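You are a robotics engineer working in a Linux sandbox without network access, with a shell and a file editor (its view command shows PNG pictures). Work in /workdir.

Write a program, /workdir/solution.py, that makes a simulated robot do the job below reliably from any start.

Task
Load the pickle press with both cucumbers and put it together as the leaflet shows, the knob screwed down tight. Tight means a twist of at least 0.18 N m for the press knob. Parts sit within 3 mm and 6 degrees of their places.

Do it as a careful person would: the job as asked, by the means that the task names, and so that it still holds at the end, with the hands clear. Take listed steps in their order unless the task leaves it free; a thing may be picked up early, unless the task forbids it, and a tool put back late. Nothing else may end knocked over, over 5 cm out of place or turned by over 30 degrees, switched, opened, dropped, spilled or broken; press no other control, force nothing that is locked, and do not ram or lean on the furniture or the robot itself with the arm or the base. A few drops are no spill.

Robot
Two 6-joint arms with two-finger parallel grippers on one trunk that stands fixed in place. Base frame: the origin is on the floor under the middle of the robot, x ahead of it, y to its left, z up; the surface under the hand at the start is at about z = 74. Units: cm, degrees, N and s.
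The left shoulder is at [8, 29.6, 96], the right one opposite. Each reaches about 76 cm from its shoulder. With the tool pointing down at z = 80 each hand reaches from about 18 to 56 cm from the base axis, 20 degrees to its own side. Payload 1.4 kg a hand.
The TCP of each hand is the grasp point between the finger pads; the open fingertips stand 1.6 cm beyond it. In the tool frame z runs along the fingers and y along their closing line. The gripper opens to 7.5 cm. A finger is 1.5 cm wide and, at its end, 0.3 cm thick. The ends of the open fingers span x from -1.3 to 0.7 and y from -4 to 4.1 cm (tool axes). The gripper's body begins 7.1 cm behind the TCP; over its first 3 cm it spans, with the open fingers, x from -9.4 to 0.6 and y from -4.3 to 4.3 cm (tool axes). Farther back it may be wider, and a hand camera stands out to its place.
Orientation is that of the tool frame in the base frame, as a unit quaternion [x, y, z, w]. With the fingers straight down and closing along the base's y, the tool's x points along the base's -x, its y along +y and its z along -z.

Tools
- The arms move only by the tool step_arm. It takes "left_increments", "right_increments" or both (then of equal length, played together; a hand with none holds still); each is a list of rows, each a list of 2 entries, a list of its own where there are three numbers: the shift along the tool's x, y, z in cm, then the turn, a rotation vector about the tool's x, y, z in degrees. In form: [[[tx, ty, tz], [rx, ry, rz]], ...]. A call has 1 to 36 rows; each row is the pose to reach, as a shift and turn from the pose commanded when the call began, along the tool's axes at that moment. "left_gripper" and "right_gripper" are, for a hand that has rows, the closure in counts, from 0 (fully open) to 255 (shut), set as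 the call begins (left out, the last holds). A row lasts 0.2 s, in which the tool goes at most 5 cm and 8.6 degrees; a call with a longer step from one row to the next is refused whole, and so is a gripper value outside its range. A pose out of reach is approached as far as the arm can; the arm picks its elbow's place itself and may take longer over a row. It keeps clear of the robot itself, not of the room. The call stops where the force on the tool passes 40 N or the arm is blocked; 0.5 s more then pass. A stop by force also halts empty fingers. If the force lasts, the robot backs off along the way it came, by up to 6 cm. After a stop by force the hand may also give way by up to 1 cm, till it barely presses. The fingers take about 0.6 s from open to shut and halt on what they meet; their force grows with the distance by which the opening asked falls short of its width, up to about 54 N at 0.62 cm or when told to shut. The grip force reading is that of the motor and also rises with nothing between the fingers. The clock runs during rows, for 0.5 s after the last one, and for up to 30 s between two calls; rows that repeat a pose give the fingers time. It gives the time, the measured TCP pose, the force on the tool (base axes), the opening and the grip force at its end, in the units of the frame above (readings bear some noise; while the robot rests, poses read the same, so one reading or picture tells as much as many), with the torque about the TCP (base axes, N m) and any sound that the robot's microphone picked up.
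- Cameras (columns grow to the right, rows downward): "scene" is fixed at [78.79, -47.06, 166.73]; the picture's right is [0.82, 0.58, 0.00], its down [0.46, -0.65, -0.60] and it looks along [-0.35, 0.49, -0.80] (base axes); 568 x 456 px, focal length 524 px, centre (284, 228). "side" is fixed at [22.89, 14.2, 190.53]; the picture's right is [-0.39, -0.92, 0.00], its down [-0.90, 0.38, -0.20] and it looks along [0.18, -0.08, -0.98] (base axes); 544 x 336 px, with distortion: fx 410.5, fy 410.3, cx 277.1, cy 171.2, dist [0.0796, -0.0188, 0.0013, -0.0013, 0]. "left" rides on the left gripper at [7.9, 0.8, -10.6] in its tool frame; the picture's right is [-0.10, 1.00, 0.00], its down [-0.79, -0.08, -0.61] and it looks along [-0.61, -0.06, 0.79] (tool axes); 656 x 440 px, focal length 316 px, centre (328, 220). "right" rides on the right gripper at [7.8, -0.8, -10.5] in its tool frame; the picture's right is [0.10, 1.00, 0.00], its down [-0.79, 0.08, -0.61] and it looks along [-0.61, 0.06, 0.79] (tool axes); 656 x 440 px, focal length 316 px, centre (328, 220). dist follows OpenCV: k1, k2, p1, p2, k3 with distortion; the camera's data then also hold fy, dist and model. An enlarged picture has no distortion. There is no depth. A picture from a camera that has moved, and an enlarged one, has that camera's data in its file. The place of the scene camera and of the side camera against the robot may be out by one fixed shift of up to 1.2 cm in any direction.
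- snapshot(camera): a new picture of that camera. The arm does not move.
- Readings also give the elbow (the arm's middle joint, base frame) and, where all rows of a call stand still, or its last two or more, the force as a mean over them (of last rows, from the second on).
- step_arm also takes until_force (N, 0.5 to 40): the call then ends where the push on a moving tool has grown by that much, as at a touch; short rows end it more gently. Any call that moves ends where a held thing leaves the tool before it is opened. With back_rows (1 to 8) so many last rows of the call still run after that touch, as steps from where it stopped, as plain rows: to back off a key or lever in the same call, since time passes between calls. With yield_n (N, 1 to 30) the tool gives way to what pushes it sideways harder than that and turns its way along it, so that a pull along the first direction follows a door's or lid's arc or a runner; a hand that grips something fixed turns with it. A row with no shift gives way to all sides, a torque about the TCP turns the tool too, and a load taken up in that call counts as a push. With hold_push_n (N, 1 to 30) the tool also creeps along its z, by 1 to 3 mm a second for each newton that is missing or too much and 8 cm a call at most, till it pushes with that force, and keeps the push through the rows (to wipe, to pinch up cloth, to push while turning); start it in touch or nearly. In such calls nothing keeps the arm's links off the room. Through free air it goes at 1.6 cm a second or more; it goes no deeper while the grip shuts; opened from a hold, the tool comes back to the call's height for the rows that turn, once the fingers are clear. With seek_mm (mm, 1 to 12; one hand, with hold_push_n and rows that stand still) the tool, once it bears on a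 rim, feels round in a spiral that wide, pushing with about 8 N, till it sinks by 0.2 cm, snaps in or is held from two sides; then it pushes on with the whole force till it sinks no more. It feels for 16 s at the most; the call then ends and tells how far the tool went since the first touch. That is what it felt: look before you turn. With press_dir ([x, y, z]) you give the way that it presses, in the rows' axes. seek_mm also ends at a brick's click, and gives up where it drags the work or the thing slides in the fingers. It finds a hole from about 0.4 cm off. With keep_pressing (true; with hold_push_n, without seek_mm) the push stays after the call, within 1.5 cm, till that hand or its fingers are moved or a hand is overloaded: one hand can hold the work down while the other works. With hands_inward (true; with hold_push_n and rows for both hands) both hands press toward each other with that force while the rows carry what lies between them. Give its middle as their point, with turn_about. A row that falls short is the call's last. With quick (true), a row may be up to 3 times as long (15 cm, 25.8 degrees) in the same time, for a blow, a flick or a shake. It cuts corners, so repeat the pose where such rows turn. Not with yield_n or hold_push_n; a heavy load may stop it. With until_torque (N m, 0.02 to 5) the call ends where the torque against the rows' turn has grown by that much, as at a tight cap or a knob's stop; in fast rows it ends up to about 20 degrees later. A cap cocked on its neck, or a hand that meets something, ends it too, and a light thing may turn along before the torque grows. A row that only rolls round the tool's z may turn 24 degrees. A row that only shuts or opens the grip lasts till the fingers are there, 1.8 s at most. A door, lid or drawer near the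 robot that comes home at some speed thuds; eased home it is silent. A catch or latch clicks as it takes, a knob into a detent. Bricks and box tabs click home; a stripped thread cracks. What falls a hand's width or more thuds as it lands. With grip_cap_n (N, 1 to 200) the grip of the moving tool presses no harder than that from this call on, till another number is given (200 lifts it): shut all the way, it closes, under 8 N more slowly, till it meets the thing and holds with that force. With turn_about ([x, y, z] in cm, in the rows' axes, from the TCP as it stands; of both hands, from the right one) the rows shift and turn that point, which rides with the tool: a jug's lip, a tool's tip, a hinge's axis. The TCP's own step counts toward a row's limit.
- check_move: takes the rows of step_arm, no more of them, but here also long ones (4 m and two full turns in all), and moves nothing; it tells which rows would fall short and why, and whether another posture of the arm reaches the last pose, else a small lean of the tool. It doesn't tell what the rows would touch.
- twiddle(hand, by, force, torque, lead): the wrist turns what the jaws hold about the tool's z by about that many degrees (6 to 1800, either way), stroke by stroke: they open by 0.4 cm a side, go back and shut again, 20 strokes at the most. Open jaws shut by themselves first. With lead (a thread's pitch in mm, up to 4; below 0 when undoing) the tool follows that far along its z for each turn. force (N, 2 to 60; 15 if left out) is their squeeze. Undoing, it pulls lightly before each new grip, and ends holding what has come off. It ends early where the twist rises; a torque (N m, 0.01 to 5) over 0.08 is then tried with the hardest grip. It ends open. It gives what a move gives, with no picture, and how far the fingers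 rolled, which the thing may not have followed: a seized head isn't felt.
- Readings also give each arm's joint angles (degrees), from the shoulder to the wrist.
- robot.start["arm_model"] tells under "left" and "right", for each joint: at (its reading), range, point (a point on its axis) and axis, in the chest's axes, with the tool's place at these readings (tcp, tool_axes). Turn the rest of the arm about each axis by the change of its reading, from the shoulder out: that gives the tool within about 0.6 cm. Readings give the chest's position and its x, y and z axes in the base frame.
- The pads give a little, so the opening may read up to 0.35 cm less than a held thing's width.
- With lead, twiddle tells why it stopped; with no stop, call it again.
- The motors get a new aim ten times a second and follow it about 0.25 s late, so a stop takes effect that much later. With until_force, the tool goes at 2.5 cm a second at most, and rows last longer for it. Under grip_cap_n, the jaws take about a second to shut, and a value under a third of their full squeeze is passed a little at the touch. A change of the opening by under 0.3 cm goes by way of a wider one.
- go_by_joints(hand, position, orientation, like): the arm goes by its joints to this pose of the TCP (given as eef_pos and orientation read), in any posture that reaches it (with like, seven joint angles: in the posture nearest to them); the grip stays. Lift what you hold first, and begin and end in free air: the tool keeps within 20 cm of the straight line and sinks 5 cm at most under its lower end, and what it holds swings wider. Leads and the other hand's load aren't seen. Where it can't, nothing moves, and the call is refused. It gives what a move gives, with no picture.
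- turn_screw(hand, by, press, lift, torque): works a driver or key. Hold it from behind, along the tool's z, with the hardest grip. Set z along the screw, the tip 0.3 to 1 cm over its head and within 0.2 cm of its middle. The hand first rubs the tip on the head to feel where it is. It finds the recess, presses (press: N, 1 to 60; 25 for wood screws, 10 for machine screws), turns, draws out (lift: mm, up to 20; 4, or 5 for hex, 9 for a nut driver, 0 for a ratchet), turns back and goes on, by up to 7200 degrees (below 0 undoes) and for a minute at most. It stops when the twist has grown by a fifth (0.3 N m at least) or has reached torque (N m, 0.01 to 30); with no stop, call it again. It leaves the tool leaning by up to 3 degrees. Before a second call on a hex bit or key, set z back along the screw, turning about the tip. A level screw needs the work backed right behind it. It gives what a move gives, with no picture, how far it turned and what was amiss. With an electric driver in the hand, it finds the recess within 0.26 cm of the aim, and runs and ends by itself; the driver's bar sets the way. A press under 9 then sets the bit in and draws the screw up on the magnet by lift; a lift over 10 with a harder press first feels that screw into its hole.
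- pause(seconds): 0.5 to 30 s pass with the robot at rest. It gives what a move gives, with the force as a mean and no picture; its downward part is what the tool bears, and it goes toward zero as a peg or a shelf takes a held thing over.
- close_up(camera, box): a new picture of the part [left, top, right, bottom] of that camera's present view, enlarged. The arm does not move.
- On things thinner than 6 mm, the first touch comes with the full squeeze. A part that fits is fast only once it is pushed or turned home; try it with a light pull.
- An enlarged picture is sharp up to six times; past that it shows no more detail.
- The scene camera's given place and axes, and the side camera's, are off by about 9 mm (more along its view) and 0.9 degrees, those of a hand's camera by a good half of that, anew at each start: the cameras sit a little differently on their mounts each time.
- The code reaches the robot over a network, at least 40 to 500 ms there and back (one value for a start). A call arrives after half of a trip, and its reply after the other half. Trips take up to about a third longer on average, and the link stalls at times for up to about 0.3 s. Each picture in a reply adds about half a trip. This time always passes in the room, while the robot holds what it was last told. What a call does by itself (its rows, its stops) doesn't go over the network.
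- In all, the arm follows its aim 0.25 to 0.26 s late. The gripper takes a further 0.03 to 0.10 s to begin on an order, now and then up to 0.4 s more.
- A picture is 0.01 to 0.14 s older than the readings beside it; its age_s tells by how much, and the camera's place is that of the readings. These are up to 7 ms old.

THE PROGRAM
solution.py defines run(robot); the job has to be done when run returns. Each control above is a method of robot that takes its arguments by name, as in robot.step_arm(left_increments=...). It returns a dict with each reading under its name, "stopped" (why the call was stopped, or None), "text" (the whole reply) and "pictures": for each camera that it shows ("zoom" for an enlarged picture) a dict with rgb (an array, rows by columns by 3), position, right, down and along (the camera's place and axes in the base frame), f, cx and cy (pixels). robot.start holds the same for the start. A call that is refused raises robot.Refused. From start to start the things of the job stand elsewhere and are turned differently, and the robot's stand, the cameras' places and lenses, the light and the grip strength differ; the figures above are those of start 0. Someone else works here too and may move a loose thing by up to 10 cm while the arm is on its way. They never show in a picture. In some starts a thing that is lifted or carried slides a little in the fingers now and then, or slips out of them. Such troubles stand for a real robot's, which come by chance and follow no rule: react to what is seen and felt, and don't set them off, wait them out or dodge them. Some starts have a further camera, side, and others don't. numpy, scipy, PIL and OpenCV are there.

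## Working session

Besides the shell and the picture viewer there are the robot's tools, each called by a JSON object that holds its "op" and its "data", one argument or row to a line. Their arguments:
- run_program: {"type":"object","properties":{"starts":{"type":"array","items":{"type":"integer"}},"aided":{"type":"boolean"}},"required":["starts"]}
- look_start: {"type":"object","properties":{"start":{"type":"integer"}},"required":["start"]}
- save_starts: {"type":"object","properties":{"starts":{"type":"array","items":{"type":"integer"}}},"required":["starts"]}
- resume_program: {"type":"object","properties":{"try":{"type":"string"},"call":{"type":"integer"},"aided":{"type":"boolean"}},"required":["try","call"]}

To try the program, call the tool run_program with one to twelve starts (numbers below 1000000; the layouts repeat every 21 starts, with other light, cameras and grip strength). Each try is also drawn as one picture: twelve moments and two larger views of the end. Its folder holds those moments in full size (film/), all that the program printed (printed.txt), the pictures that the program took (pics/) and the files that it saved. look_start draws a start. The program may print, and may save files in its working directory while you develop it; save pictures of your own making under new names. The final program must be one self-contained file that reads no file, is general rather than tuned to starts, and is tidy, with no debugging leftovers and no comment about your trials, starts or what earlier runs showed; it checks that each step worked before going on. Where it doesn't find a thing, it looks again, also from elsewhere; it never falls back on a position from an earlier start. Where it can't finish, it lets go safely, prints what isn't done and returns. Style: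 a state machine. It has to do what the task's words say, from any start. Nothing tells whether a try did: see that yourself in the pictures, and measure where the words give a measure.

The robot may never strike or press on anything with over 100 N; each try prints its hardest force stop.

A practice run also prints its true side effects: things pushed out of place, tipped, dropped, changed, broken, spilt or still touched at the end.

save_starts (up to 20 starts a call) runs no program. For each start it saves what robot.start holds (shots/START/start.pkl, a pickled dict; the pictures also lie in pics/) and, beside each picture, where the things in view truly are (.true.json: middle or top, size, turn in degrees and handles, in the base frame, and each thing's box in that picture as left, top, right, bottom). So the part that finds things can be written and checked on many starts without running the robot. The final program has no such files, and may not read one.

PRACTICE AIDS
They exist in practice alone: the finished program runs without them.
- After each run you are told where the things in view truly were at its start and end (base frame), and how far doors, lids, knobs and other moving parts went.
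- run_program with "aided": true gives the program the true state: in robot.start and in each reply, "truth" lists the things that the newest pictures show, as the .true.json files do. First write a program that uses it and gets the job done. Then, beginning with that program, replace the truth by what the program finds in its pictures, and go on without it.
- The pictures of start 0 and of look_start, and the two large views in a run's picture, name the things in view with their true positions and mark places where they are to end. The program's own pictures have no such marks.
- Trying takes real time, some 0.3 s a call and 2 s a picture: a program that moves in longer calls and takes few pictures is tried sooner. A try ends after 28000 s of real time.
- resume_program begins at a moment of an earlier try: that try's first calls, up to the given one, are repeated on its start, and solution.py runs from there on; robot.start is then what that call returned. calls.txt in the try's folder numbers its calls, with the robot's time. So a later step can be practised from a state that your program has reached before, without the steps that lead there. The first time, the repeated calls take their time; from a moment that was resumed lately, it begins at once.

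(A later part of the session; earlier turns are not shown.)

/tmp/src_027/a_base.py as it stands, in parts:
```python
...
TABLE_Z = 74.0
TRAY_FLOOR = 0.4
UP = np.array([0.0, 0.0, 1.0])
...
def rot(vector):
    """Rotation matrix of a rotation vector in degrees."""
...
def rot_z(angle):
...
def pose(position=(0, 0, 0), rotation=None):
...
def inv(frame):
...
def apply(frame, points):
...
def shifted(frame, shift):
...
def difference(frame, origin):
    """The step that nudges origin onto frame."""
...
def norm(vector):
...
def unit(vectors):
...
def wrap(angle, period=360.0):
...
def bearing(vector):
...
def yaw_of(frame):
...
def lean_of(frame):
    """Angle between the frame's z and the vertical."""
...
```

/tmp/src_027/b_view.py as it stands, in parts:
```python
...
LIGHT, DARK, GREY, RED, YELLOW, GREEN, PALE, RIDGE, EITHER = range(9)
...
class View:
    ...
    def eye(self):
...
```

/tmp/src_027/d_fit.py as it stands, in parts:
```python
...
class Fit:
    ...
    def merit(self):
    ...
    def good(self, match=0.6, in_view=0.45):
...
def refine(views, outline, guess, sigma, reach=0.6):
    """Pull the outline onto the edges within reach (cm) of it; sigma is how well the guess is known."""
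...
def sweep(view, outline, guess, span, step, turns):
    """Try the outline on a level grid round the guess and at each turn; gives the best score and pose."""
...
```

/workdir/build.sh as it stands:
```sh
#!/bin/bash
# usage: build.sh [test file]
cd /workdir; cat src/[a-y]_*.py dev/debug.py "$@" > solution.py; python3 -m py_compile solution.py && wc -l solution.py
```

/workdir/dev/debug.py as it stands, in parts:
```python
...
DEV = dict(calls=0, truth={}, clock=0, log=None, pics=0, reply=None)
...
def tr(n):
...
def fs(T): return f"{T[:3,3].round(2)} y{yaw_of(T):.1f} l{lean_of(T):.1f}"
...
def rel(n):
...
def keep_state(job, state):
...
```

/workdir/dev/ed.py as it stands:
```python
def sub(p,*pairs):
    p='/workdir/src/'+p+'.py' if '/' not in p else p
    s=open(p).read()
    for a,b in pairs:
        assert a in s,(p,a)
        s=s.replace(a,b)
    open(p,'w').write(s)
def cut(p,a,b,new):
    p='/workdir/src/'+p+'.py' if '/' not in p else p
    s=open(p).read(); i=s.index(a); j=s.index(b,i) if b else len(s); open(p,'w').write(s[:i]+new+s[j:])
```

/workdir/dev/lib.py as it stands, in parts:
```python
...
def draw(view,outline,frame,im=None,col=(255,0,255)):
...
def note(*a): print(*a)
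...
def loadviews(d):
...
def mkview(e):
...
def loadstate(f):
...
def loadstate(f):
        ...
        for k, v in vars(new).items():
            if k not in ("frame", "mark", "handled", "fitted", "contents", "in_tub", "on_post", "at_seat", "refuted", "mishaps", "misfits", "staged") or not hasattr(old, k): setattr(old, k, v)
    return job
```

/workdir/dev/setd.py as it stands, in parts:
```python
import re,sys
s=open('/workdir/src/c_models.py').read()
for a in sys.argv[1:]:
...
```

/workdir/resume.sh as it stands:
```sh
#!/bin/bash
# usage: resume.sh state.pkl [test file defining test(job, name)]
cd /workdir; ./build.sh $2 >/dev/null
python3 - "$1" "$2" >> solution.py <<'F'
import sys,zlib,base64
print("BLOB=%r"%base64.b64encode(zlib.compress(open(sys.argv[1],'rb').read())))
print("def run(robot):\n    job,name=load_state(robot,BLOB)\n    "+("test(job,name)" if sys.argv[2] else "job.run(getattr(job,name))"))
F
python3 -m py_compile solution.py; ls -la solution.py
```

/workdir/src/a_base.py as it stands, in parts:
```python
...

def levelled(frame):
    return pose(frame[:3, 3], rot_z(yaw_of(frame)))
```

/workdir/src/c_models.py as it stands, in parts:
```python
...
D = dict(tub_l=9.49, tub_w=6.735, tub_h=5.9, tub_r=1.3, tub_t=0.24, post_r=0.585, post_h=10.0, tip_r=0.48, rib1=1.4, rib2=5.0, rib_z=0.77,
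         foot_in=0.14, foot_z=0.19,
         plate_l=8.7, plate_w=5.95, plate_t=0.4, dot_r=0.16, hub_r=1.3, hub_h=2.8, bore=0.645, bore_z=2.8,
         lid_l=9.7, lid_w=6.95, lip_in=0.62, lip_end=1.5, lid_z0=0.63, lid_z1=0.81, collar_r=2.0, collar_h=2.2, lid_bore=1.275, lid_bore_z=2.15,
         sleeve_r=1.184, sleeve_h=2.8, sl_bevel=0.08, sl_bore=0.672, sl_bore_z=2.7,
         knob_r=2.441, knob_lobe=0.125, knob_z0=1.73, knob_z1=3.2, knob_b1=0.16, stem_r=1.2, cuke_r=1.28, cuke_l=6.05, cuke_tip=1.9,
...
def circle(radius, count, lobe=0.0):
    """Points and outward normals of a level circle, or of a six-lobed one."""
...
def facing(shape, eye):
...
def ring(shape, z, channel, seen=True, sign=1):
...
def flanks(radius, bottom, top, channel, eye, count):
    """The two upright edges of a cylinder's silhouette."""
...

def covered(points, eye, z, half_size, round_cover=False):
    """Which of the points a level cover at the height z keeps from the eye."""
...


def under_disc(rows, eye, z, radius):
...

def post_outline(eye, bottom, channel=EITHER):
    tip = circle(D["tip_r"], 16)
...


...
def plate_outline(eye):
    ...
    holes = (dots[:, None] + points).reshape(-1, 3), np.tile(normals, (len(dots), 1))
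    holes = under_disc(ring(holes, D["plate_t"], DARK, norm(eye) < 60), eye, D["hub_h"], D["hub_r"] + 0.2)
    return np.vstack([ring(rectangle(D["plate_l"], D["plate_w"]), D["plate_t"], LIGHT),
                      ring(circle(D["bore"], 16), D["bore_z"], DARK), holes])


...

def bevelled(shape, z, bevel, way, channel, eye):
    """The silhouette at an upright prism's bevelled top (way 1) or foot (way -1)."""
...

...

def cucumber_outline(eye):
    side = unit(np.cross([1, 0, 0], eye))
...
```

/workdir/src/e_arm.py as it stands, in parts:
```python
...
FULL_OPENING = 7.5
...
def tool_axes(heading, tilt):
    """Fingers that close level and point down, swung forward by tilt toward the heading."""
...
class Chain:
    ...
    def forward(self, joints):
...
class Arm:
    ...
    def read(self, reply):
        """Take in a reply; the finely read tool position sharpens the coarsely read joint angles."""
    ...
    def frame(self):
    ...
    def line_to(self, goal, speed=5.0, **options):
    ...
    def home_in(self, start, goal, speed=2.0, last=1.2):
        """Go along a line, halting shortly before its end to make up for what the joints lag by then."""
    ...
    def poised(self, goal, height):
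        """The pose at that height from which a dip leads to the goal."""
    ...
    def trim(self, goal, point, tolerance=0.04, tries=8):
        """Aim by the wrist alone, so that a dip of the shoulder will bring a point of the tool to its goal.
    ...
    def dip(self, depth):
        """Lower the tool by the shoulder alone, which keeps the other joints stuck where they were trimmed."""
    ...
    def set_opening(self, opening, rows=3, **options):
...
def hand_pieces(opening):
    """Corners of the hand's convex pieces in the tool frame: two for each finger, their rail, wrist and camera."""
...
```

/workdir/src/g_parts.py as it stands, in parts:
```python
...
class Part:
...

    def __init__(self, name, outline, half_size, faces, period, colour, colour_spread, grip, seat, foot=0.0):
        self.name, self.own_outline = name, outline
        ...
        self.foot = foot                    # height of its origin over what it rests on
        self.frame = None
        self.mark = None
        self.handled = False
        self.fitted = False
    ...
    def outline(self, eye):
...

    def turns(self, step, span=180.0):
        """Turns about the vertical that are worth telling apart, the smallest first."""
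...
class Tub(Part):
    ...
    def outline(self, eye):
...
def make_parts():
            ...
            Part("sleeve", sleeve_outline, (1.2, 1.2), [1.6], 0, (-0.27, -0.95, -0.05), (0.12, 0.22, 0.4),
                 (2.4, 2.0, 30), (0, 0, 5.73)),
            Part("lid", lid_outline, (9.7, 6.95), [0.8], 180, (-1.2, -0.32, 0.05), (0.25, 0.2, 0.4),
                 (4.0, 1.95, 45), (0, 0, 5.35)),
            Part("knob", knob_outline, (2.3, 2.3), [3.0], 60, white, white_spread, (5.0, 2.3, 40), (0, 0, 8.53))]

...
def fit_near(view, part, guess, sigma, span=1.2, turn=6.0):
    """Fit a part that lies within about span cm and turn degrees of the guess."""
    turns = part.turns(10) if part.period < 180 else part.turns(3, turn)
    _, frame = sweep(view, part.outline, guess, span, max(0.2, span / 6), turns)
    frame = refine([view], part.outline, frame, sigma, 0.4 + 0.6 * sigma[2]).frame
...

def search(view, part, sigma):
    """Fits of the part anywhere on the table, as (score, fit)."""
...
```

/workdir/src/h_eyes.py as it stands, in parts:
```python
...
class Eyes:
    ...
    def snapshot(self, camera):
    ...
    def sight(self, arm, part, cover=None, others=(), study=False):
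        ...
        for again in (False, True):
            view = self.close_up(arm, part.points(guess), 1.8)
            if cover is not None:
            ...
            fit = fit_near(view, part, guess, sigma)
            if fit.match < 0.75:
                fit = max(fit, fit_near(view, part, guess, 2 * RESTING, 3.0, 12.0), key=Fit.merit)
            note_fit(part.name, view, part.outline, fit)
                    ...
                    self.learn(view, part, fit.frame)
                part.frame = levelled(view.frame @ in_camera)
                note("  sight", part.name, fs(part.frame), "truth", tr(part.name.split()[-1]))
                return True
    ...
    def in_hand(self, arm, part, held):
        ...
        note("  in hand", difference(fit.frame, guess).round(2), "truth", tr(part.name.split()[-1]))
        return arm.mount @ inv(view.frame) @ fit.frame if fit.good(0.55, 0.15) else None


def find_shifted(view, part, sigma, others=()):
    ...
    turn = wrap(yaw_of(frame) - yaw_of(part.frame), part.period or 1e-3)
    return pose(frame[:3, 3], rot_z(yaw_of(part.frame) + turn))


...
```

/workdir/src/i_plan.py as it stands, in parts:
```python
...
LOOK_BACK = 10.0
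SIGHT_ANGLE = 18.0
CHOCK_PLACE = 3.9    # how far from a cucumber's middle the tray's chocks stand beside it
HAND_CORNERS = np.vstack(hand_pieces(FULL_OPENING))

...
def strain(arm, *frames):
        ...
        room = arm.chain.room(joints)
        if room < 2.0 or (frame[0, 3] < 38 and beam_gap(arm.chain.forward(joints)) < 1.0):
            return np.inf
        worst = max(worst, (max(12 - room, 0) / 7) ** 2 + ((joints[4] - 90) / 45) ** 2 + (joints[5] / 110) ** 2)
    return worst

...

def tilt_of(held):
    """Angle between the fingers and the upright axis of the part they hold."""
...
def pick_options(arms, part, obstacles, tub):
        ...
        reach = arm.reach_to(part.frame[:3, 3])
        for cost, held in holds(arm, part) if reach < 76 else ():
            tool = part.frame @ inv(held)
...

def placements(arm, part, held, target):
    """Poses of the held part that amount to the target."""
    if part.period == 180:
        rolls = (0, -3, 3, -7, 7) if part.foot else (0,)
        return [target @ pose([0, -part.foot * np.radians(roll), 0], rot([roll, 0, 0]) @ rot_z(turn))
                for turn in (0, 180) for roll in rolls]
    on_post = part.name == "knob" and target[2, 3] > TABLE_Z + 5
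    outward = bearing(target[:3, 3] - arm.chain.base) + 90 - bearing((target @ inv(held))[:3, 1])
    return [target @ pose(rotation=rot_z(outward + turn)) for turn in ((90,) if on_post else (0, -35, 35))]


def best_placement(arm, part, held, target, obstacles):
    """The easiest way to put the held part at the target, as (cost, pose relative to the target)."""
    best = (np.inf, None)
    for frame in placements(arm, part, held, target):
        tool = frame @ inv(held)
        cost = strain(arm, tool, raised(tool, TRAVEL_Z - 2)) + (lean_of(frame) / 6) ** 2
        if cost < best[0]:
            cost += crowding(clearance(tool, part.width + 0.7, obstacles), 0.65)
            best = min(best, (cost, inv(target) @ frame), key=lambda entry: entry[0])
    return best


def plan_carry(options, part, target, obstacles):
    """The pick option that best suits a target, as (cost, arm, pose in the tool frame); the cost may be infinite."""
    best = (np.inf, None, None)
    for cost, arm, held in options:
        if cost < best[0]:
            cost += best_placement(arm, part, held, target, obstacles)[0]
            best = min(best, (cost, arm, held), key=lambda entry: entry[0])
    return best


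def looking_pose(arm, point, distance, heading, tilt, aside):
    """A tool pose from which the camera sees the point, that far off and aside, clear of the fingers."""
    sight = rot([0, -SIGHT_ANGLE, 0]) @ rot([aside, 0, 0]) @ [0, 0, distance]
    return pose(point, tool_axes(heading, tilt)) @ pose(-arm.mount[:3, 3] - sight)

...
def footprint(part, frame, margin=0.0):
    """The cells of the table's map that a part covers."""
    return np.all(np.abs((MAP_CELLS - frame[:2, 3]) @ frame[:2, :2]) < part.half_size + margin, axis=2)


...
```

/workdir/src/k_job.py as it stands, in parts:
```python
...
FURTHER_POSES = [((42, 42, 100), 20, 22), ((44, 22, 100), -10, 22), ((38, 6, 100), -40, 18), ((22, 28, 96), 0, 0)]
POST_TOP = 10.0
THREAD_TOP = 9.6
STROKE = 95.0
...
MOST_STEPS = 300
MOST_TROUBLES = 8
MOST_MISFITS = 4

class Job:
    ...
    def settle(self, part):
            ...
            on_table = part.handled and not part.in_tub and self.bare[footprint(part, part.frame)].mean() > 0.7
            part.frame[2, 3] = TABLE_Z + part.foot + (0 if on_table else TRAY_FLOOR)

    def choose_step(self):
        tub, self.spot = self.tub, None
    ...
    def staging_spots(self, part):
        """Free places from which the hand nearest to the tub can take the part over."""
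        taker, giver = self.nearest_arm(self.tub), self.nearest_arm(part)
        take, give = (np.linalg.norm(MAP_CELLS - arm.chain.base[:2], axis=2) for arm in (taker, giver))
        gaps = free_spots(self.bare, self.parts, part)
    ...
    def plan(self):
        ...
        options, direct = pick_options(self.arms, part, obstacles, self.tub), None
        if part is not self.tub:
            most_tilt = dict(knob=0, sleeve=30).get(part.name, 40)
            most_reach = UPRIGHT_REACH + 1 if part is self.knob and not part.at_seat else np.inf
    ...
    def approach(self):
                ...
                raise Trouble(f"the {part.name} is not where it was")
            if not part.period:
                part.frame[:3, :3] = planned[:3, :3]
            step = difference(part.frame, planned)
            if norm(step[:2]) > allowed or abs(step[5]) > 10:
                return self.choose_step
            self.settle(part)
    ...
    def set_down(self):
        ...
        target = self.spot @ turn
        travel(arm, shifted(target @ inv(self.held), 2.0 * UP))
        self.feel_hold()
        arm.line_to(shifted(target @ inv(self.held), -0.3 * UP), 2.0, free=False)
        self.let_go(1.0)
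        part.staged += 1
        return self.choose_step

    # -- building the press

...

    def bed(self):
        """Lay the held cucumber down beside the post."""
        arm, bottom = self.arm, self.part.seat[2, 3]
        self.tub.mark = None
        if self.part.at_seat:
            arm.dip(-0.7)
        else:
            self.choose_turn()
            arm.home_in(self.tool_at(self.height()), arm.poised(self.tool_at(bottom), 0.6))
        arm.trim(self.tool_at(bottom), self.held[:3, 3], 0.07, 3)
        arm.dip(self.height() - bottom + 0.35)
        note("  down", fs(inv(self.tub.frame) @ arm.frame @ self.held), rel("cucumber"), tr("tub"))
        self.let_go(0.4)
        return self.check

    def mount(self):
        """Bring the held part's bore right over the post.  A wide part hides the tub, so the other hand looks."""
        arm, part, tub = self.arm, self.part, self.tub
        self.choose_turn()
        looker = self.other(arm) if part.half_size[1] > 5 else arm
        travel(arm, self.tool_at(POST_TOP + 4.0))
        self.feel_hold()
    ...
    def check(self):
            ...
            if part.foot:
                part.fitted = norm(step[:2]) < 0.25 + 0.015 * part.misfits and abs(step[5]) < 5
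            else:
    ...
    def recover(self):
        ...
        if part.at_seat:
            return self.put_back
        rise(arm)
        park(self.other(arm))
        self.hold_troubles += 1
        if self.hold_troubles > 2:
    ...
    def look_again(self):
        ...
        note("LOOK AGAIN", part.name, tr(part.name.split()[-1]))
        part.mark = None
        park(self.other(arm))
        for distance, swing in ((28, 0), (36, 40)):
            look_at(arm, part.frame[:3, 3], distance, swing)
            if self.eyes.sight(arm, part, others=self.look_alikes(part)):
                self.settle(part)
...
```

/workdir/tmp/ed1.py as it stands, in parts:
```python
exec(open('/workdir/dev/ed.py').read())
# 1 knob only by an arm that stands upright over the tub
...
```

```bash
cd /workdir && cat > tmp/a.py <<'EOF'
exec(open('/workdir/dev/lib.py').read())
def plain(outline):
    def rows(eye):
        r=outline(eye); r[:,9]=EITHER; return r
    return rows
for d in sorted(glob.glob('runs/030*')):
    V=loadviews(d); sts=sorted(glob.glob(d+'/s0*.pkl'))
    out=[]
    for f in sorted(glob.glob(d+'/v*held_knob.jpg')+glob.glob(d+'/v*held_sleeve.jpg')):
        c=int(f.split('/v')[-1][:4]); st=[s for s in sts if int(s.split('/s')[-1][:4])<c][-1]
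        if 'lift' not in st: continue
        job=loadstate(st);arm,part=job.arm,job.part
        held=inv(arm.frame)@part.frame; held[1,3]=0
        v=mkview(V[c]); guess=v.frame@inv(arm.mount)@held
        a=refine([v],part.outline,guess,IN_HAND,0.5); b=refine([v],plain(part.outline),guess,IN_HAND,0.3)
        w=[refine([v],plain(part.outline),shifted(guess,np.array(s)),IN_HAND,0.3).match for s in ([1.2,0,0],[-1.2,0,0],[0,1.2,0])]
        out.append('%s %.2f/%.2f/%.2f d%.2f'%(part.name[0],a.match,b.match,max(w),norm(difference(a.frame,b.frame)[:3])))
    print(d[-2:],' | '.join(out))
EOF
./py tmp/a.py
```

```text
13 s 1.00/1.00/0.13 d0.07 | s 1.00/0.84/0.12 d0.05 | k 1.00/0.98/0.39 d0.09 | k 0.92/0.89/0.22 d0.08
14 s 1.00/0.92/0.92 d0.10 | k 0.30/0.74/0.76 d0.71 | k 0.60/0.86/0.85 d0.21 | k 1.00/0.96/0.30 d0.01
15 s 1.00/1.00/0.10 d0.10 | k 1.00/0.97/0.33 d0.00 | k 0.82/0.88/0.88 d0.05 | k 1.00/1.00/0.20 d0.00
16 s 1.00/0.90/0.37 d0.02 | k 0.78/0.79/0.47 d0.01 | k 0.98/0.93/0.36 d0.02
17 s 1.00/0.98/0.98 d0.06 | k 0.98/0.98/0.30 d0.01
18 s 1.00/0.86/0.40 d0.11 | k 0.47/0.79/0.40 d0.28 | k 0.50/0.85/0.43 d0.16 | k 0.42/0.77/0.34 d0.19
19 s 1.00/0.90/0.37 d0.03 | k 1.00/0.98/0.32 d0.05
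24 s 1.00/0.94/0.94 d0.08 | k 0.45/0.95/0.27 d0.12 | k 0.98/0.95/0.26 d0.00
25 s 1.00/0.95/0.06 d0.05 | k 1.00/0.96/0.39 d0.14 | k 1.00/0.95/0.27 d0.07
```

```bash
cd /workdir && cat > tmp/ed2.py <<'EOF'
exec(open('/workdir/dev/ed.py').read())
sub('i_plan',
("""        if room < 2.0 or (frame[0, 3] < 38 and beam_gap(arm.chain.forward(joints)) < 1.0):
            return np.inf
        worst = max(worst, (max(12 - room, 0) / 7) ** 2 + ((joints[4] - 90) / 45) ** 2 + (joints[5] / 110) ** 2)
""","""        if room < 2.0:
            return np.inf
        near_beam = crowding(beam_gap(arm.chain.forward(joints)) - 0.6, 2.0) if frame[0, 3] < 40 else 0.0
        twisted = ((joints[4] - 90) / 45) ** 2 + (joints[5] / 110) ** 2
        worst = max(worst, (max(12 - room, 0) / 7) ** 2 + twisted + near_beam)
"""))
cut('k_job',"    def bed(self):","    def mount(self):",'''    def bed(self):
        """Lay the held cucumber down beside the post, keeping the fingertips above the ribs of the tub's floor."""
        arm, seat = self.arm, self.part.seat[2, 3]
        self.tub.mark = None
        if not self.part.at_seat:
            self.choose_turn()
        tips = apply(inv(self.tub.frame) @ self.tool_at(seat), np.vstack(hand_pieces(3.4)))[:, 2].min()
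        bottom = seat + max(RIB_TOP + 0.25 - tips, -0.1)
        if self.part.at_seat:
            arm.dip(self.height() - bottom - 1.0)
        else:
            arm.home_in(self.tool_at(self.height()), arm.poised(self.tool_at(bottom), 0.6))
        arm.trim(self.tool_at(bottom), self.held[:3, 3], 0.06, 5)
        for _ in range(2):
            if self.height() > bottom + 0.12:
                arm.dip(self.height() - bottom)
        note("  down", fs(inv(self.tub.frame) @ arm.frame @ self.held), rel("cucumber"), tr("tub"), round(bottom, 2))
        self.let_go(0.4)
        return self.check

''')
sub('k_job',("POST_TOP = 10.0\n","RIB_TOP = 0.9\nPOST_TOP = 10.0\n"),
("MOST_TROUBLES = 8\nMOST_MISFITS = 4","MOST_TROUBLES = 12\nMOST_MISFITS = 6"),
("0.25 + 0.015 * part.misfits","0.2 + 0.02 * part.misfits"),
("""            part.frame[2, 3] = TABLE_Z + part.foot + (0 if on_table else TRAY_FLOOR)
""","""            part.frame[2, 3] = TABLE_Z + part.foot + (0 if on_table else TRAY_FLOOR)
            part.grip_height = 0.55 if part.in_tub else 0.35
"""),
("""            return self.put_back
        self.feel_hold()
        return self.deliver
""","""            return self.put_back
        return self.deliver
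"""),
("""        travel(arm, shifted(target @ inv(self.held), 2.0 * UP))
        self.feel_hold()
""","""        travel(arm, shifted(target @ inv(self.held), 2.0 * UP))
        with suppress(Trouble):
            self.feel_hold()
"""))
sub('h_eyes',("""        return arm.mount @ inv(view.frame) @ fit.frame if fit.good(0.55, 0.15) else None
""","""        if fit.good(0.6, 0.15):
            return arm.mount @ inv(view.frame) @ fit.frame
        return held if refine([view], colourless(part.outline), guess, IN_HAND, 0.3).good(0.65, 0.15) else None
"""))
sub('c_models',("def post_outline(",'''def colourless(outline):
    """The same outline for edges of any kind, as in deep shadow or against the floor."""
    return lambda eye: np.where(np.arange(11) == 9, EITHER, outline(eye))


def post_outline('''))
EOF
python3 tmp/ed2.py; ./build.sh; ls runs/030_start25 | grep -E "^s0" | tr '\n' ' '; grep -E "plan|STATE lift" runs/030_start25/notes.txt | cut -c1-100
```

```text
2213 solution.py
s0000_survey.pkl s0027_approach.pkl s0027_choose_step.pkl s0035_approach.pkl s0035_choose_step.pkl s0040_grasp.pkl s0044_lift.pkl s0047_deliver.pkl s0047_set_down.pkl s0055_choose_step.pkl s0055_study_tub.pkl s0081_approach.pkl s0081_choose_step.pkl s0086_grasp.pkl s0090_lift.pkl s0093_deliver.pkl s0093_load.pkl s0099_bed.pkl s0109_check.pkl s0113_approach.pkl s0113_choose_step.pkl s0119_grasp.pkl s0123_lift.pkl s0124_bed.pkl s0134_check.pkl s0138_approach.pkl s0138_choose_step.pkl s0143_grasp.pkl s0147_lift.pkl s0150_deliver.pkl s0150_load.pkl s0156_bed.pkl s0166_check.pkl s0171_approach.pkl s0171_choose_step.pkl s0176_grasp.pkl s0180_lift.pkl s0183_deliver.pkl s0183_mount.pkl s0194_lower.pkl s0203_check.pkl s0207_approach.pkl s0207_choose_step.pkl s0213_grasp.pkl s0217_lift.pkl s0220_deliver.pkl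 s0220_mount.pkl s0231_lower.pkl s0240_check.pkl s0244_approach.pkl s0244_choose_step.pkl s0249_grasp.pkl s0253_lift.pkl s0256_deliver.pkl s0256_mount.pkl s0269_lower.pkl s0276_check.pkl s0280_approach.pkl s0280_choose_step.pkl s0285_grasp.pkl s0289_lift.pkl s0292_deliver.pkl s0292_set_down.pkl s0300_approach.pkl s0300_choose_step.pkl s0306_grasp.pkl s0310_lift.pkl s0313_deliver.pkl s0313_mount.pkl s0323_start_thread.pkl s0326_regrip.pkl s0332_tighten.pkl s0336_regrip.pkl s0342_tighten.pkl s0346_regrip.pkl s0352_tighten.pkl s0356_regrip.pkl s0362_tighten.pkl s0366_regrip.pkl s0373_tighten.pkl s0377_regrip.pkl s0383_tighten.pkl s0387_regrip.pkl s0393_tighten.pkl s0397_regrip.pkl s0403_tighten.pkl s0407_regrip.pkl s0413_tighten.pkl s0417_regrip.pkl s0423_tighten.pkl s0444_regrip.pkl s0450_tighten.pkl s0471_regrip.pkl s0477_tighten.pkl s0486_check.pkl s0490_choose_step.pkl 27 55s   plan left tilt 30 [3.8 0.  7.3] [31.6 10.  74. ] y-83.5 l0.0
35 99s   plan left tilt 40 [4.9 0.  6.6] [32.   9.6 74. ] y-80.2 l0.0
44 116s STATE lift tub left
81 183s   plan left tilt 12 [3.1 0.  0.5] False
90 204s STATE lift first cucumber left
113 240s   plan left tilt 12 [3.1 0.  0.5] False
123 265s STATE lift first cucumber left
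138 288s   plan left tilt 26 [ 5.  -0.  -1.3] False
147 312s STATE lift second cucumber left
171 348s   plan left tilt 5 [0.2 0.  2.6] False
180 366s STATE lift plate left
207 418s   plan right tilt 5 [0.2 0.  2.7] False
217 438s STATE lift sleeve right
244 479s   plan right tilt 5 [0.2 0.  2.7] False
253 496s STATE lift lid right
280 545s   plan right tilt 0 [0. 0. 3.] [28.  -6.8 74. ] y-32.8 l0.0
289 560s STATE lift knob right
300 580s   plan left tilt 0 [0. 0. 3.] False
310 602s STATE lift knob left
```

```bash
cd /workdir && cat > tmp/t_drop.py <<'EOF'
def test(job, name):
    for k in (4, 6):
        job.part = part = job.parts[k]
        st = job.approach
        while st.__name__ != "deliver":
            st = st()
            if st.__name__ == "choose_step": st = job.approach
        arm = job.arm
        at = (arm.frame @ job.held)[:3, 3]
        arm.set_opening(FULL_OPENING, rows=12)
        for d, sw in ((28, 0), (24, 40), (34, -40)):
            look_at(arm, np.r_[at[:2], 75], d, sw)
            job.eyes.snapshot(arm.side)
            t = DEV["truth"][part.name]
            job.eyes.close_up(arm, np.array([t["centre"]]), 4.5)
        print(part.name, "dropped at", at.round(1), DEV["truth"][part.name], DEV["calls"])
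    keep_state(job, job.choose_step)
EOF
for s in 25 19 17 16 24 13; do ls runs/030_start$s/*_approach.pkl | while read f; do c=$(basename $f | cut -c2-5 | sed 's/^0*//'); grep -E "^$c .*plan" runs/030_start$s/notes.txt >/dev/null && grep -E "^$c .*STATE approach sleeve" runs/030_start$s/notes.txt | sed "s/^/$s /"; done | head -1; done; ./resume.sh runs/030_start25/s0207_approach.pkl tmp/t_drop.py
```

```text
25 207 418s STATE approach sleeve left
19 200 470s STATE approach sleeve left
17 185 357s STATE approach sleeve left
16 258 538s STATE approach sleeve left
24 198 441s STATE approach sleeve left
13 232 464s STATE approach sleeve left
-rw-r--r-- 1 agent agent 129454 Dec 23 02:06 solution.py
```

{"op": "resume_program", "data": {
  "try": "030_start25",
  "call": 207,
  "aided": true
}}

```text
start 25: the program ran to its end; ended at 503 s after 52 calls; force stops 0; side effects: none; picture: runs/031_start25/film.png
truly, at the start (base frame, cm): pickle tub middle [55.5, 1.5, 79.0], turned -83.0 degrees; cucumber middle [52.8, 39.5, 75.7], turned -8.0 degrees; cucumber middle [50.8, 34.0, 75.7], turned -8.0 degrees; press plate middle [50.0, 24.0, 75.8], turned -8.0 degrees; press sleeve middle [44.5, -29.1, 75.8], turned -62.0 degrees; press lid middle [52.2, -19.0, 75.5], turned 1.0 degrees; press knob middle [39.9, -5.7, 75.6], turned 147.0 degrees; cucumber tray middle [50.8, 29.9, 74.6], turned -98.0 degrees; oak tray middle [52.3, -23.6, 74.6], turned -89.0 degrees
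truly, at the end (base frame, cm): pickle tub middle [31.6, 9.8, 79.0], turned -80.0 degrees; cucumber middle [28.2, 9.3, 75.7], turned -80.0 degrees; cucumber middle [34.7, 10.2, 75.7], turned -80.0 degrees; press plate middle [31.5, 9.8, 78.3], turned -80.0 degrees; press sleeve middle [56.3, -50.6, 75.2], turned -151.0 degrees; press lid middle [52.2, -19.0, 75.5], turned 1.0 degrees; press knob middle [45.7, -8.0, 75.6], turned -54.0 degrees; oak tray middle [52.3, -23.6, 74.6], turned -89.0 degrees; cucumber tray middle [50.8, 29.9, 74.6], turned -98.0 degrees
sleeve dropped at [ 43.8 -29.2  87.7] {'name': 'press sleeve', 'centre': [56.3, -50.6, 75.2], 'size': [2.4, 2.4, 2.8], 'yaw': -151.0, 'tilt': 90, 'foot_top_z': [73.7, 76.7]} 233
knob dropped at [39.3 -4.8 88. ] {'name': 'press knob', 'centre': [45.7, -8.0, 75.6], 'size': [5.0, 5.0, 3.3], 'yaw': -54.0, 'tilt': 180, 'foot_top_z': [74.0, 77.3]} 259
```

```bash
cd /workdir && cat > tmp/a.py <<'EOF'
exec(open('/workdir/dev/lib.py').read())
V=loadviews('runs/031_start25')
print(list(V))
for c in V: cv2.imwrite(f'tmp/w{c}.png',mkview(V[c]).rgb[:,:,::-1])
EOF
./py tmp/a.py; ls runs/031_start25/film | tail -4; ./py mont.py tmp/m.png 3 520 tmp/w232.png tmp/w233.png tmp/w250.png tmp/w251.png tmp/w255.png tmp/w259.png
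```

```text
[211, 213, 220, 224, 225, 228, 229, 232, 233, 237, 239, 246, 250, 251, 254, 255, 258, 259]
08_295s.png
09_348s.png
10_432s.png
11_503s.png
```

View /workdir/tmp/m.png

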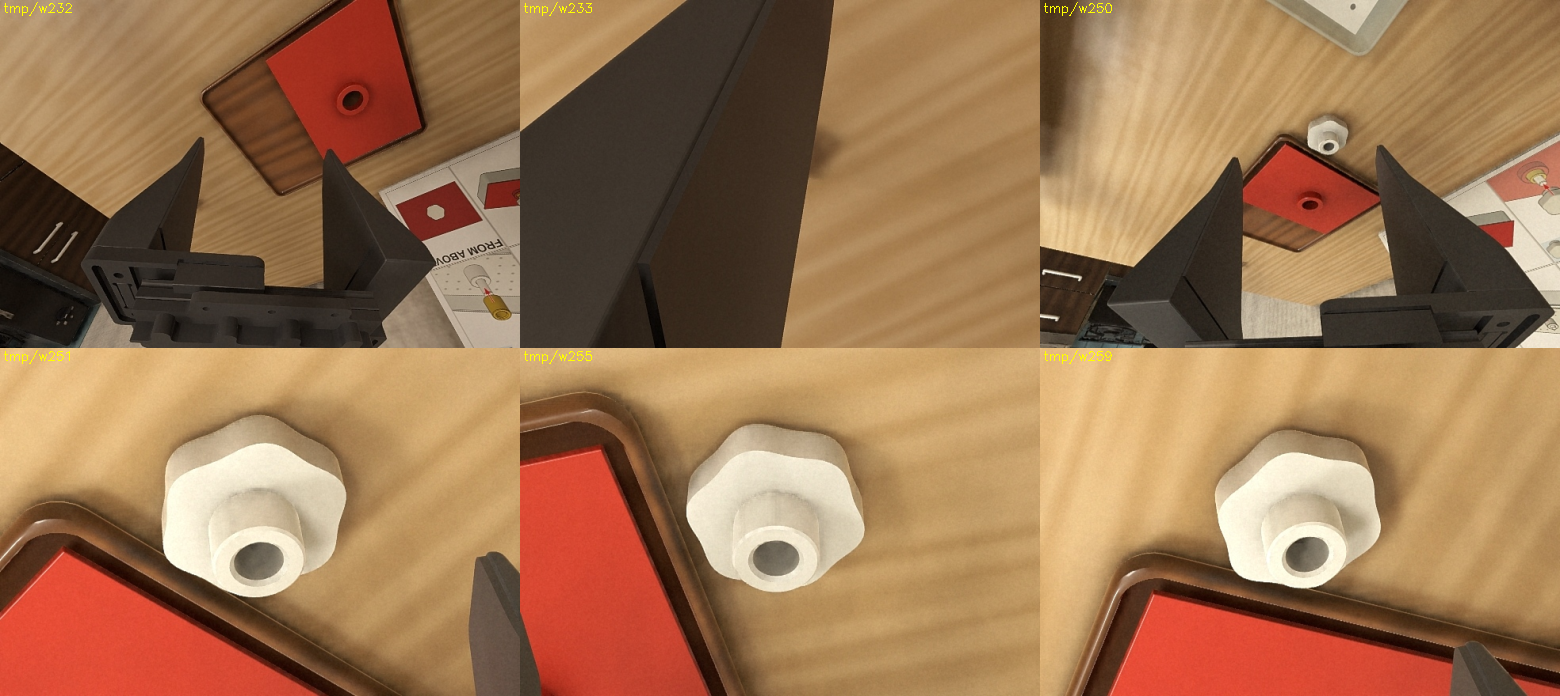

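```bash
cd /workdir && cat > tmp/a.py <<'EOF'
exec(open('/workdir/dev/lib.py').read())
job=loadstate('runs/031_start25/s0259_choose_step.pkl'); arm=job.arms[1]
print(arm.chain.limits.T)
for tilt in (-30,-20,50):
  for rel_ in (0,45,90,135,180):
    row=[]
    for b in (0,50):
      for R in range(22,62,4):
        p=arm.chain.base*[1,1,0]+R*rot_z(b)[:,0]+[0,0,75.6]
        t=pose(p,tool_axes(b+rel_,tilt))@pose(-PAD)
        s1=strain(arm,t,raised(t,TRAVEL_Z-2)); s2=strain(arm,t,raised(t,TRAVEL_Z-3),backed(t,10),backed(t,5))
        row.append('P' if s2<np.inf else 'p' if s1<np.inf else 'o' if strain(arm,t)<np.inf else '.')
      row.append('  ')
    print(tilt,rel_,'\t',''.join(row))
EOF
./py tmp/a.py
```

```text
[[-148.  -88.    2.  -88.    2. -118.]
 [ 173.  118.  175.   88.  178.  118.]]
-30 0 	 PPoo......  .Poo......  
-30 45 	 PPPoo.....  ..poo.....  
-30 90 	 PPPPPPPo..  .....pPo..  
-30 135 	 .pP.......  ..........  
-30 180 	 ..........  ..........  
-20 0 	 PPPpo.....  .PPpo.....  
-20 45 	 PPPPpo....  ..pPpo....  
-20 90 	 PPPPPPPP..  .....PPo..  
-20 135 	 .o........  ..........  
-20 180 	 ..........  ..........  
50 0 	 ..opPPPPPP  ....ppPPPP  
50 45 	 .pPPPPPPPP  ..PPPPPPPP  
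50 90 	 ....ppoo..  ...oppoo..  
50 135 	 ..........  ..........  
50 180 	 ..........  ..........  
```

```bash
cd /workdir && cp -r src tmp/src_before_topple && cat > tmp/ed3.py <<'EOF'
exec(open('/workdir/dev/ed.py').read())
sub('a_base',('''def levelled(frame):
    return pose(frame[:3, 3], rot_z(yaw_of(frame)))
''','''def toppled(frame):
    return lean_of(frame) > 35


def levelled(frame):
    """The frame set exactly upright, unless it has toppled."""
    return frame if toppled(frame) else pose(frame[:3, 3], rot_z(yaw_of(frame)))
'''))
cut('c_models',"def covered(","def colourless(",'''def covered(points, eye, z, half_size):
    """Which of the points a level cover at the height z keeps from the eye."""
    crossing = points + (eye - points) * ((z - points[:, 2]) / (eye[2] - points[:, 2] + 1e-9))[:, None]
    return (points[:, 2] < z) & (eye[2] > z) & np.all(np.abs(crossing[:, :2]) < half_size, axis=1)


def clear_of(rows, eye, radius, bottom, top):
    """Leave out the samples that lie before or behind an upright cylinder."""
    rays = rows[:, :3] - eye
    flat = np.sum(rays[:, :2] ** 2, axis=1) + 1e-9
    nearest = -(rays[:, :2] @ eye[:2]) / flat
    inside = np.sqrt(np.maximum(nearest ** 2 - (eye[:2] @ eye[:2] - radius ** 2) / flat, 0))
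    middle, extent = eye[2] + rays[:, 2] * nearest, np.abs(rays[:, 2]) * inside
    rows[:, 10] *= (inside == 0) | (middle - extent > top) | (middle + extent < bottom)
    return rows


''')
sub('c_models',('''    holes = under_disc(ring(holes, D["plate_t"], DARK, norm(eye) < 60), eye, D["hub_h"], D["hub_r"] + 0.2)
''','''    holes = clear_of(ring(holes, D["plate_t"], DARK, norm(eye) < 60), eye, D["hub_r"] + 0.2, 0.5, D["hub_h"])
'''))
cut('c_models',"def bevelled(","def cucumber_outline(",'''def prism_end(shape, z, bevel, way, channel, eye):
    """The silhouette at an upright prism's bevelled top (way 1) or foot (way -1)."""
    points, normals = shape
    end_shows = way * (eye[2] - z) > 0
    on_end = facing((points + z * UP, normals + way * UP), eye) != end_shows
    points = points - bevel * np.where(on_end[:, None], normals, way * UP)
    return ring((points, normals), z, channel, facing(shape, eye) != end_shows)


def sleeve_outline(eye):
    """Close under the hand, the sleeve's top mirrors it and shows no colour."""
    shape, bore, steepness = circle(D["sleeve_r"], 40), circle(D["sl_bore"], 24), unit(eye)[2]
    mirrors = norm(eye) < 21 and steepness > 0.5
    top = [prism_end(shape, D["sleeve_h"], D["sl_bevel"], 1, YELLOW, eye),
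           ring(bore, 1.4 + 1.3 * np.sign(steepness), YELLOW, abs(steepness) > 0.5, -1)]
    return np.vstack([prism_end(shape, 0, D["sl_bevel"], -1, YELLOW, eye),
                      flanks(D["sleeve_r"], 0.1, 1.3 if mirrors else 2.7, YELLOW, eye, 10)] + ([] if mirrors else top))


def knob_outline(eye):
    stem, head = circle(D["stem_r"], 32), circle(D["knob_r"], 72, D["knob_lobe"])
    stem = np.vstack([prism_end(stem, 0, 0, -1, GREY, eye), flanks(D["stem_r"], 0.1, 1.8, GREY, eye, 6)])
    head = np.vstack([prism_end(head, D["knob_z0"], 0, -1, PALE, eye),
                      prism_end(head, D["knob_z1"], D["knob_b1"], 1, PALE, eye)])
    return np.vstack([clear_of(head, eye, D["stem_r"], 0, D["knob_z0"]),
                      clear_of(stem, eye, 2.65, D["knob_z0"], D["knob_z1"]),
                      ring(circle(0.66, 24), 0.05, DARK, unit(eye)[2] < -0.4)])


''')
sub('g_parts',
("colour_spread, grip, seat, foot=0.0):","colour_spread, grip, seat, foot=0.0,\n                 middle=0.0, rests=()):"),
("""        self.frame = None
        self.mark = None
""","""        self.middle = middle * UP           # where it is gripped when it has toppled
        self.rests = rests                  # the leans at which it may come to rest, if it can topple
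        self.frame = None
        self.mark = None
        self.fallen = False                 # whether it may lie any way up
"""),
('''    def turns(self, step''','''    def laid(self, place, axes):
        """The pose with these axes in which the part stands on a place, with its middle over it."""
        frame = pose(rotation=axes) @ pose(-self.middle)
        return shifted(frame, place - self.points(frame)[:, 2].min() * UP)

    def turns(self, step'''),
("(2.4, 2.0, 30), (0, 0, 5.73))","(2.4, 2.0, 30), (0, 0, 5.73), middle=1.4, rests=(0, 90))"),
("(5.0, 2.3, 40), (0, 0, 8.53))]","(5.0, 2.3, 40), (0, 0, 8.53),\n                 middle=2.45, rests=(0, 55, 90, 180))]"),
('''def search(view, part, sigma):''','''def fit_fallen(view, part, guess):
    """Fit a part that lies any way up on the table, near the guess."""
    place, fits = np.r_[apply(guess, part.middle)[:2], TABLE_Z + TRAY_FLOOR / 2], []
    for lean, spin in product(part.rests, part.turns(30)):
        turns = range(0, 360 if part.period else 180, 20) if lean % 180 else (0,)
        starts = [part.laid(place, rot_z(turn) @ rot([lean, 0, 0]) @ rot_z(spin)) for turn in turns]
        _, start = max((sweep(view, part.outline, start, 2.4, 0.3, [0]) for start in starts), key=lambda entry: entry[0])
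        fit = refine([view], part.outline, start, [1, 1, 0.2, 4, 4, 10], 0.5)
        afloat = abs(part.points(fit.frame)[:, 2].min() - place[2])
        fits.append((fit.merit() - 0.25 * max(afloat - 0.5, 0), fit))
    return max(fits, key=lambda entry: entry[0])[1]


def search(view, part, sigma):'''),
('''    turns = part.turns(10) if part.period < 180 else part.turns(3, turn)
''','''    if part.fallen:
        return fit_fallen(view, part, guess)
    turns = part.turns(10) if part.period < 180 else part.turns(3, turn)
'''))
sub('h_eyes',("""                part.frame = levelled(view.frame @ in_camera)
""","""                part.frame, part.fallen = levelled(view.frame @ in_camera), False
"""),
("            if fit.match < 0.75:\n                fit = max(fit, fit_near","            if fit.match < 0.75 and not part.fallen:\n                fit = max(fit, fit_near"),
("part.points(guess), 1.8)","part.points(guess), 3.5 if part.fallen else 1.8)"),
("""    return pose(frame[:3, 3], rot_z(yaw_of(part.frame) + turn))
""","""    return frame if part.fallen else pose(frame[:3, 3], rot_z(yaw_of(part.frame) + turn))
"""))
sub('i_plan',
('''def tilt_of(held):''','''def toppled_holds(arm, part):
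    """Ways to hold a toppled part across its axis, so that a swing of the fingers tips it up."""
    axis, outward = part.frame[:3, 2], bearing(part.frame[:3, 3] - arm.chain.base)
    headings = outward + np.array([0, -45, 45]) if axis[2] < -0.9 else bearing(axis) + np.array([0, 180])
    for heading, tilt in product(headings, SWING_TILTS):
        grip = pose(apply(part.frame, part.middle), tool_axes(heading, tilt))
        yield 0.0, pose(PAD) @ inv(raised(grip, part.points()[:, 2].min() + 1.5)) @ part.frame


def tilt_of(held):'''),
("SIGHT_ANGLE = 18.0\n","SIGHT_ANGLE = 18.0\nSWING_TILTS = (-33, -25, 0, 20, 40, 50)\n"),
("        for cost, held in holds(arm, part) if reach < 76 else ():","        for cost, held in (toppled_holds if toppled(part.frame) else holds)(arm, part) if reach < 76 else ():"),
("""    return np.all(np.abs((MAP_CELLS - frame[:2, 3]) @ frame[:2, :2]) < part.half_size + margin, axis=2)
""","""    local = (MAP_CELLS - frame[:2, 3]) @ rot_z(yaw_of(frame))[:2, :2]
    return np.all(np.abs(local) < part.half_size + margin, axis=2)
"""))
cut('i_plan',"def placements(","def plan_carry(",'''def placements(arm, part, held, target):
    """Poses of the held part that amount to the target, as (cost, pose)."""
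    if part.period == 180:
        return [((roll / 5) ** 2, target @ pose([0, -part.foot * np.radians(roll), 0], rot([roll, 0, 0]) @ rot_z(turn)))
                for turn, roll in product((0, 180), (0, -3, 3, -7, 7) if part.foot else (0,))]
    on_post = part.name == "knob" and target[2, 3] > TABLE_Z + 5
    outward = bearing(target[:3, 3] - arm.chain.base) + 90 - bearing((target @ inv(held))[:3, 1])
    return [(0.0, target @ pose(rotation=rot_z(outward + turn))) for turn in ((90,) if on_post else (0, -35, 35))]


def toppled_placements(arm, part, held, target):
    """Poses in which to let go of a part that was picked up toppled; the more upright it will end, the cheaper.

    One that stays toppled is best left crosswise to the arm, where the wrist can swing both ways.
    """
    for turn, tilt in product((0, -40, 40, -70, 70), SWING_TILTS):
        axes = tool_axes(bearing(target[:3, 3] - arm.chain.base) + turn, tilt) @ held[:3, :3]
        frame = part.laid(target[:3, 3], axes)
        lean = lean_of(frame) if part.period else abs(wrap(lean_of(frame), 180))
        rest = min(part.rests, key=lambda rest: abs(rest - lean))
        if abs(rest - lean) < 22:
            yield ((rest - lean) / 10) ** 2 + (12 + rest / 6 - abs(turn) / 20 if rest else 0), frame


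def best_placement(arm, part, held, target, obstacles):
    """The easiest way to put the held part at the target, as (cost, pose relative to the target)."""
    best = (np.inf, None)
    for cost, frame in (toppled_placements if toppled(part.frame) else placements)(arm, part, held, target):
        tool = frame @ inv(held)
        cost += strain(arm, tool, raised(tool, TRAVEL_Z - 2))
        if cost < best[0]:
            cost += crowding(clearance(tool, part.width + 0.7, obstacles), 0.65)
            best = min(best, (cost, inv(target) @ frame), key=lambda entry: entry[0])
    return best


''')
sub('k_job',
("        if part is not self.tub:\n            most_tilt","        if part is not self.tub and not toppled(part.frame):\n            most_tilt"),
("""        taker, giver = self.nearest_arm(self.tub), self.nearest_arm(part)
""","""        taker, giver = self.nearest_arm(part if toppled(part.frame) else self.tub), self.nearest_arm(part)
"""),
("""            if not part.period:
                part.frame[:3, :3] = planned[:3, :3]
            step = difference(part.frame, planned)
            if norm(step[:2]) > allowed or abs(step[5]) > 10:
""","""            if not part.period and not toppled(part.frame) and not toppled(planned):
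                part.frame[:3, :3] = planned[:3, :3]
            step = difference(part.frame, planned)
            if norm(step[:2]) > allowed or norm(step[3:]) > 10:
"""),
("""        arm.line_to(shifted(target @ inv(self.held), -0.3 * UP), 2.0, free=False)
        self.let_go(1.0)
        part.staged += 1
        return self.choose_step
""","""        arm.line_to(shifted(target @ inv(self.held), -0.3 * UP), 2.0, free=False)
        righting = toppled(part.frame)
        self.let_go(1.0)
        part.staged += not righting
        return self.look_again if righting else self.choose_step
"""),
("""        part.mark = None
        park(self.other(arm))
        for distance, swing in ((28, 0), (36, 40)):
""","""        part.mark = None
        park(self.other(arm))
        for distance, swing in ((28, 0), (36, 40)):
            part.fallen = bool(part.rests) and (swing > 0 or part.frame[2, 3] < TABLE_Z + 5)
"""))
EOF
python3 tmp/ed3.py; ./build.sh; cat > tmp/a.py <<'EOF'
exec(open('/workdir/dev/lib.py').read())
job=loadstate('runs/031_start25/s0259_choose_step.pkl'); V=loadviews('runs/031_start25'); part=job.knob; part.fallen=True
ims=[]
for c in (250,254,258):
    v=mkview(V[c]); t=time.time(); r=search(v,part,RESTING); print([(round(s,2),fs(f.frame),round(f.match,2)) for s,f in r],time.time()-t)
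    v=mkview(V[c+1]); f=fit_fallen(v,part,pose([45.2,-7.5,74])); print(fs(f.frame),f.match,f.in_view); cv2.imwrite(f'tmp/w{c}.png',draw(v,part.outline,f.frame))
EOF
./py tmp/a.py
```

```text
2278 solution.py
[(np.float64(0.49), '[45.51 -8.13 77.44] y6.1 l178.3', np.float64(1.0)), (np.float64(0.12), '[36.07  4.9  76.56] y9.0 l80.6', np.float64(0.81))] 2.9633378982543945
[45.47 -8.07 77.46] y6.6 l177.9 1.0 1.0
[(np.float64(0.71), '[45.67 -8.12 77.3 ] y3.7 l178.1', np.float64(1.0)), (np.float64(0.14), '[69.91 17.3  76.78] y-169.3 l84.5', np.float64(0.9)), (np.float64(0.13), '[34.52 13.66 75.19] y98.8 l58.9', np.float64(0.67))] 2.9925615787506104
[45.54 -8.09 77.4 ] y5.3 l177.9 0.9888888888888889 1.0
[(np.float64(0.47), '[44.93 -7.2  73.93] y4.0 l6.3', np.float64(0.98))] 3.246943473815918
[45.58 -7.95 77.48] y6.1 l178.1 1.0 1.0
```

```bash
cd /workdir && tail -2 runs/031_start25/calls.txt; sed -i 's/"mishaps", "misfits", "staged")/"mishaps", "misfits", "staged", "fallen")/' dev/debug.py dev/lib.py; cat > tmp/t_rec.py <<'EOF'
def test(job, name):
    job.part = job.parts[4]
    job.troubles = 1
    job.start_thread = lambda: None
    job.start_thread.__name__ = "start_thread"
    job.withdraw = lambda: None
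    global keep_state
    job.run(job.recover)
EOF
cat > tmp/t_rec.py <<'EOF'
def start_thread(self): return None
Job.start_thread = start_thread
Job.withdraw = lambda self: None
def test(job, name):
    job.part = job.parts[4]
    job.troubles = 1
    job.run(job.recover)
EOF
./resume.sh runs/031_start25/s0259_choose_step.pkl tmp/t_rec.py
```

```text
258 503.0 s snapshot
259 503.2 s close_up
-rw-r--r-- 1 agent agent 133288 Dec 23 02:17 solution.py
```

{"op": "resume_program", "data": {
  "try": "031_start25",
  "call": 259,
  "aided": true
}}

```text
start 25: the program ran to its end; ended at 981 s after 256 calls; force stops 0; side effects: pickle knob is still touched; picture: runs/032_start25/film.png
truly, at the start (base frame, cm): pickle tub middle [55.5, 1.5, 79.0], turned -83.0 degrees; cucumber middle [52.8, 39.5, 75.7], turned -8.0 degrees; cucumber middle [50.8, 34.0, 75.7], turned -8.0 degrees; press plate middle [50.0, 24.0, 75.8], turned -8.0 degrees; press sleeve middle [44.5, -29.1, 75.8], turned -62.0 degrees; press lid middle [52.2, -19.0, 75.5], turned 1.0 degrees; press knob middle [39.9, -5.7, 75.6], turned 147.0 degrees; cucumber tray middle [50.8, 29.9, 74.6], turned -98.0 degrees; oak tray middle [52.3, -23.6, 74.6], turned -89.0 degrees
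truly, at the end (base frame, cm): pickle tub middle [31.6, 9.9, 79.0], turned -80.0 degrees; press plate middle [31.6, 9.8, 78.3], turned -80.0 degrees; press sleeve middle [31.7, 9.8, 81.1], turned 130.0 degrees; press lid middle [31.7, 9.8, 80.5], turned 100.0 degrees; press knob middle [31.9, 10.0, 85.7], turned -127.0 degrees; cucumber tray middle [50.8, 29.9, 74.6], turned -98.0 degrees; oak tray middle [52.3, -23.6, 74.6], turned -89.0 degrees
trouble: the sleeve does not go down the post
trouble: the knob is not where it was
not done: the knob is not in its place; the knob is not tight
```

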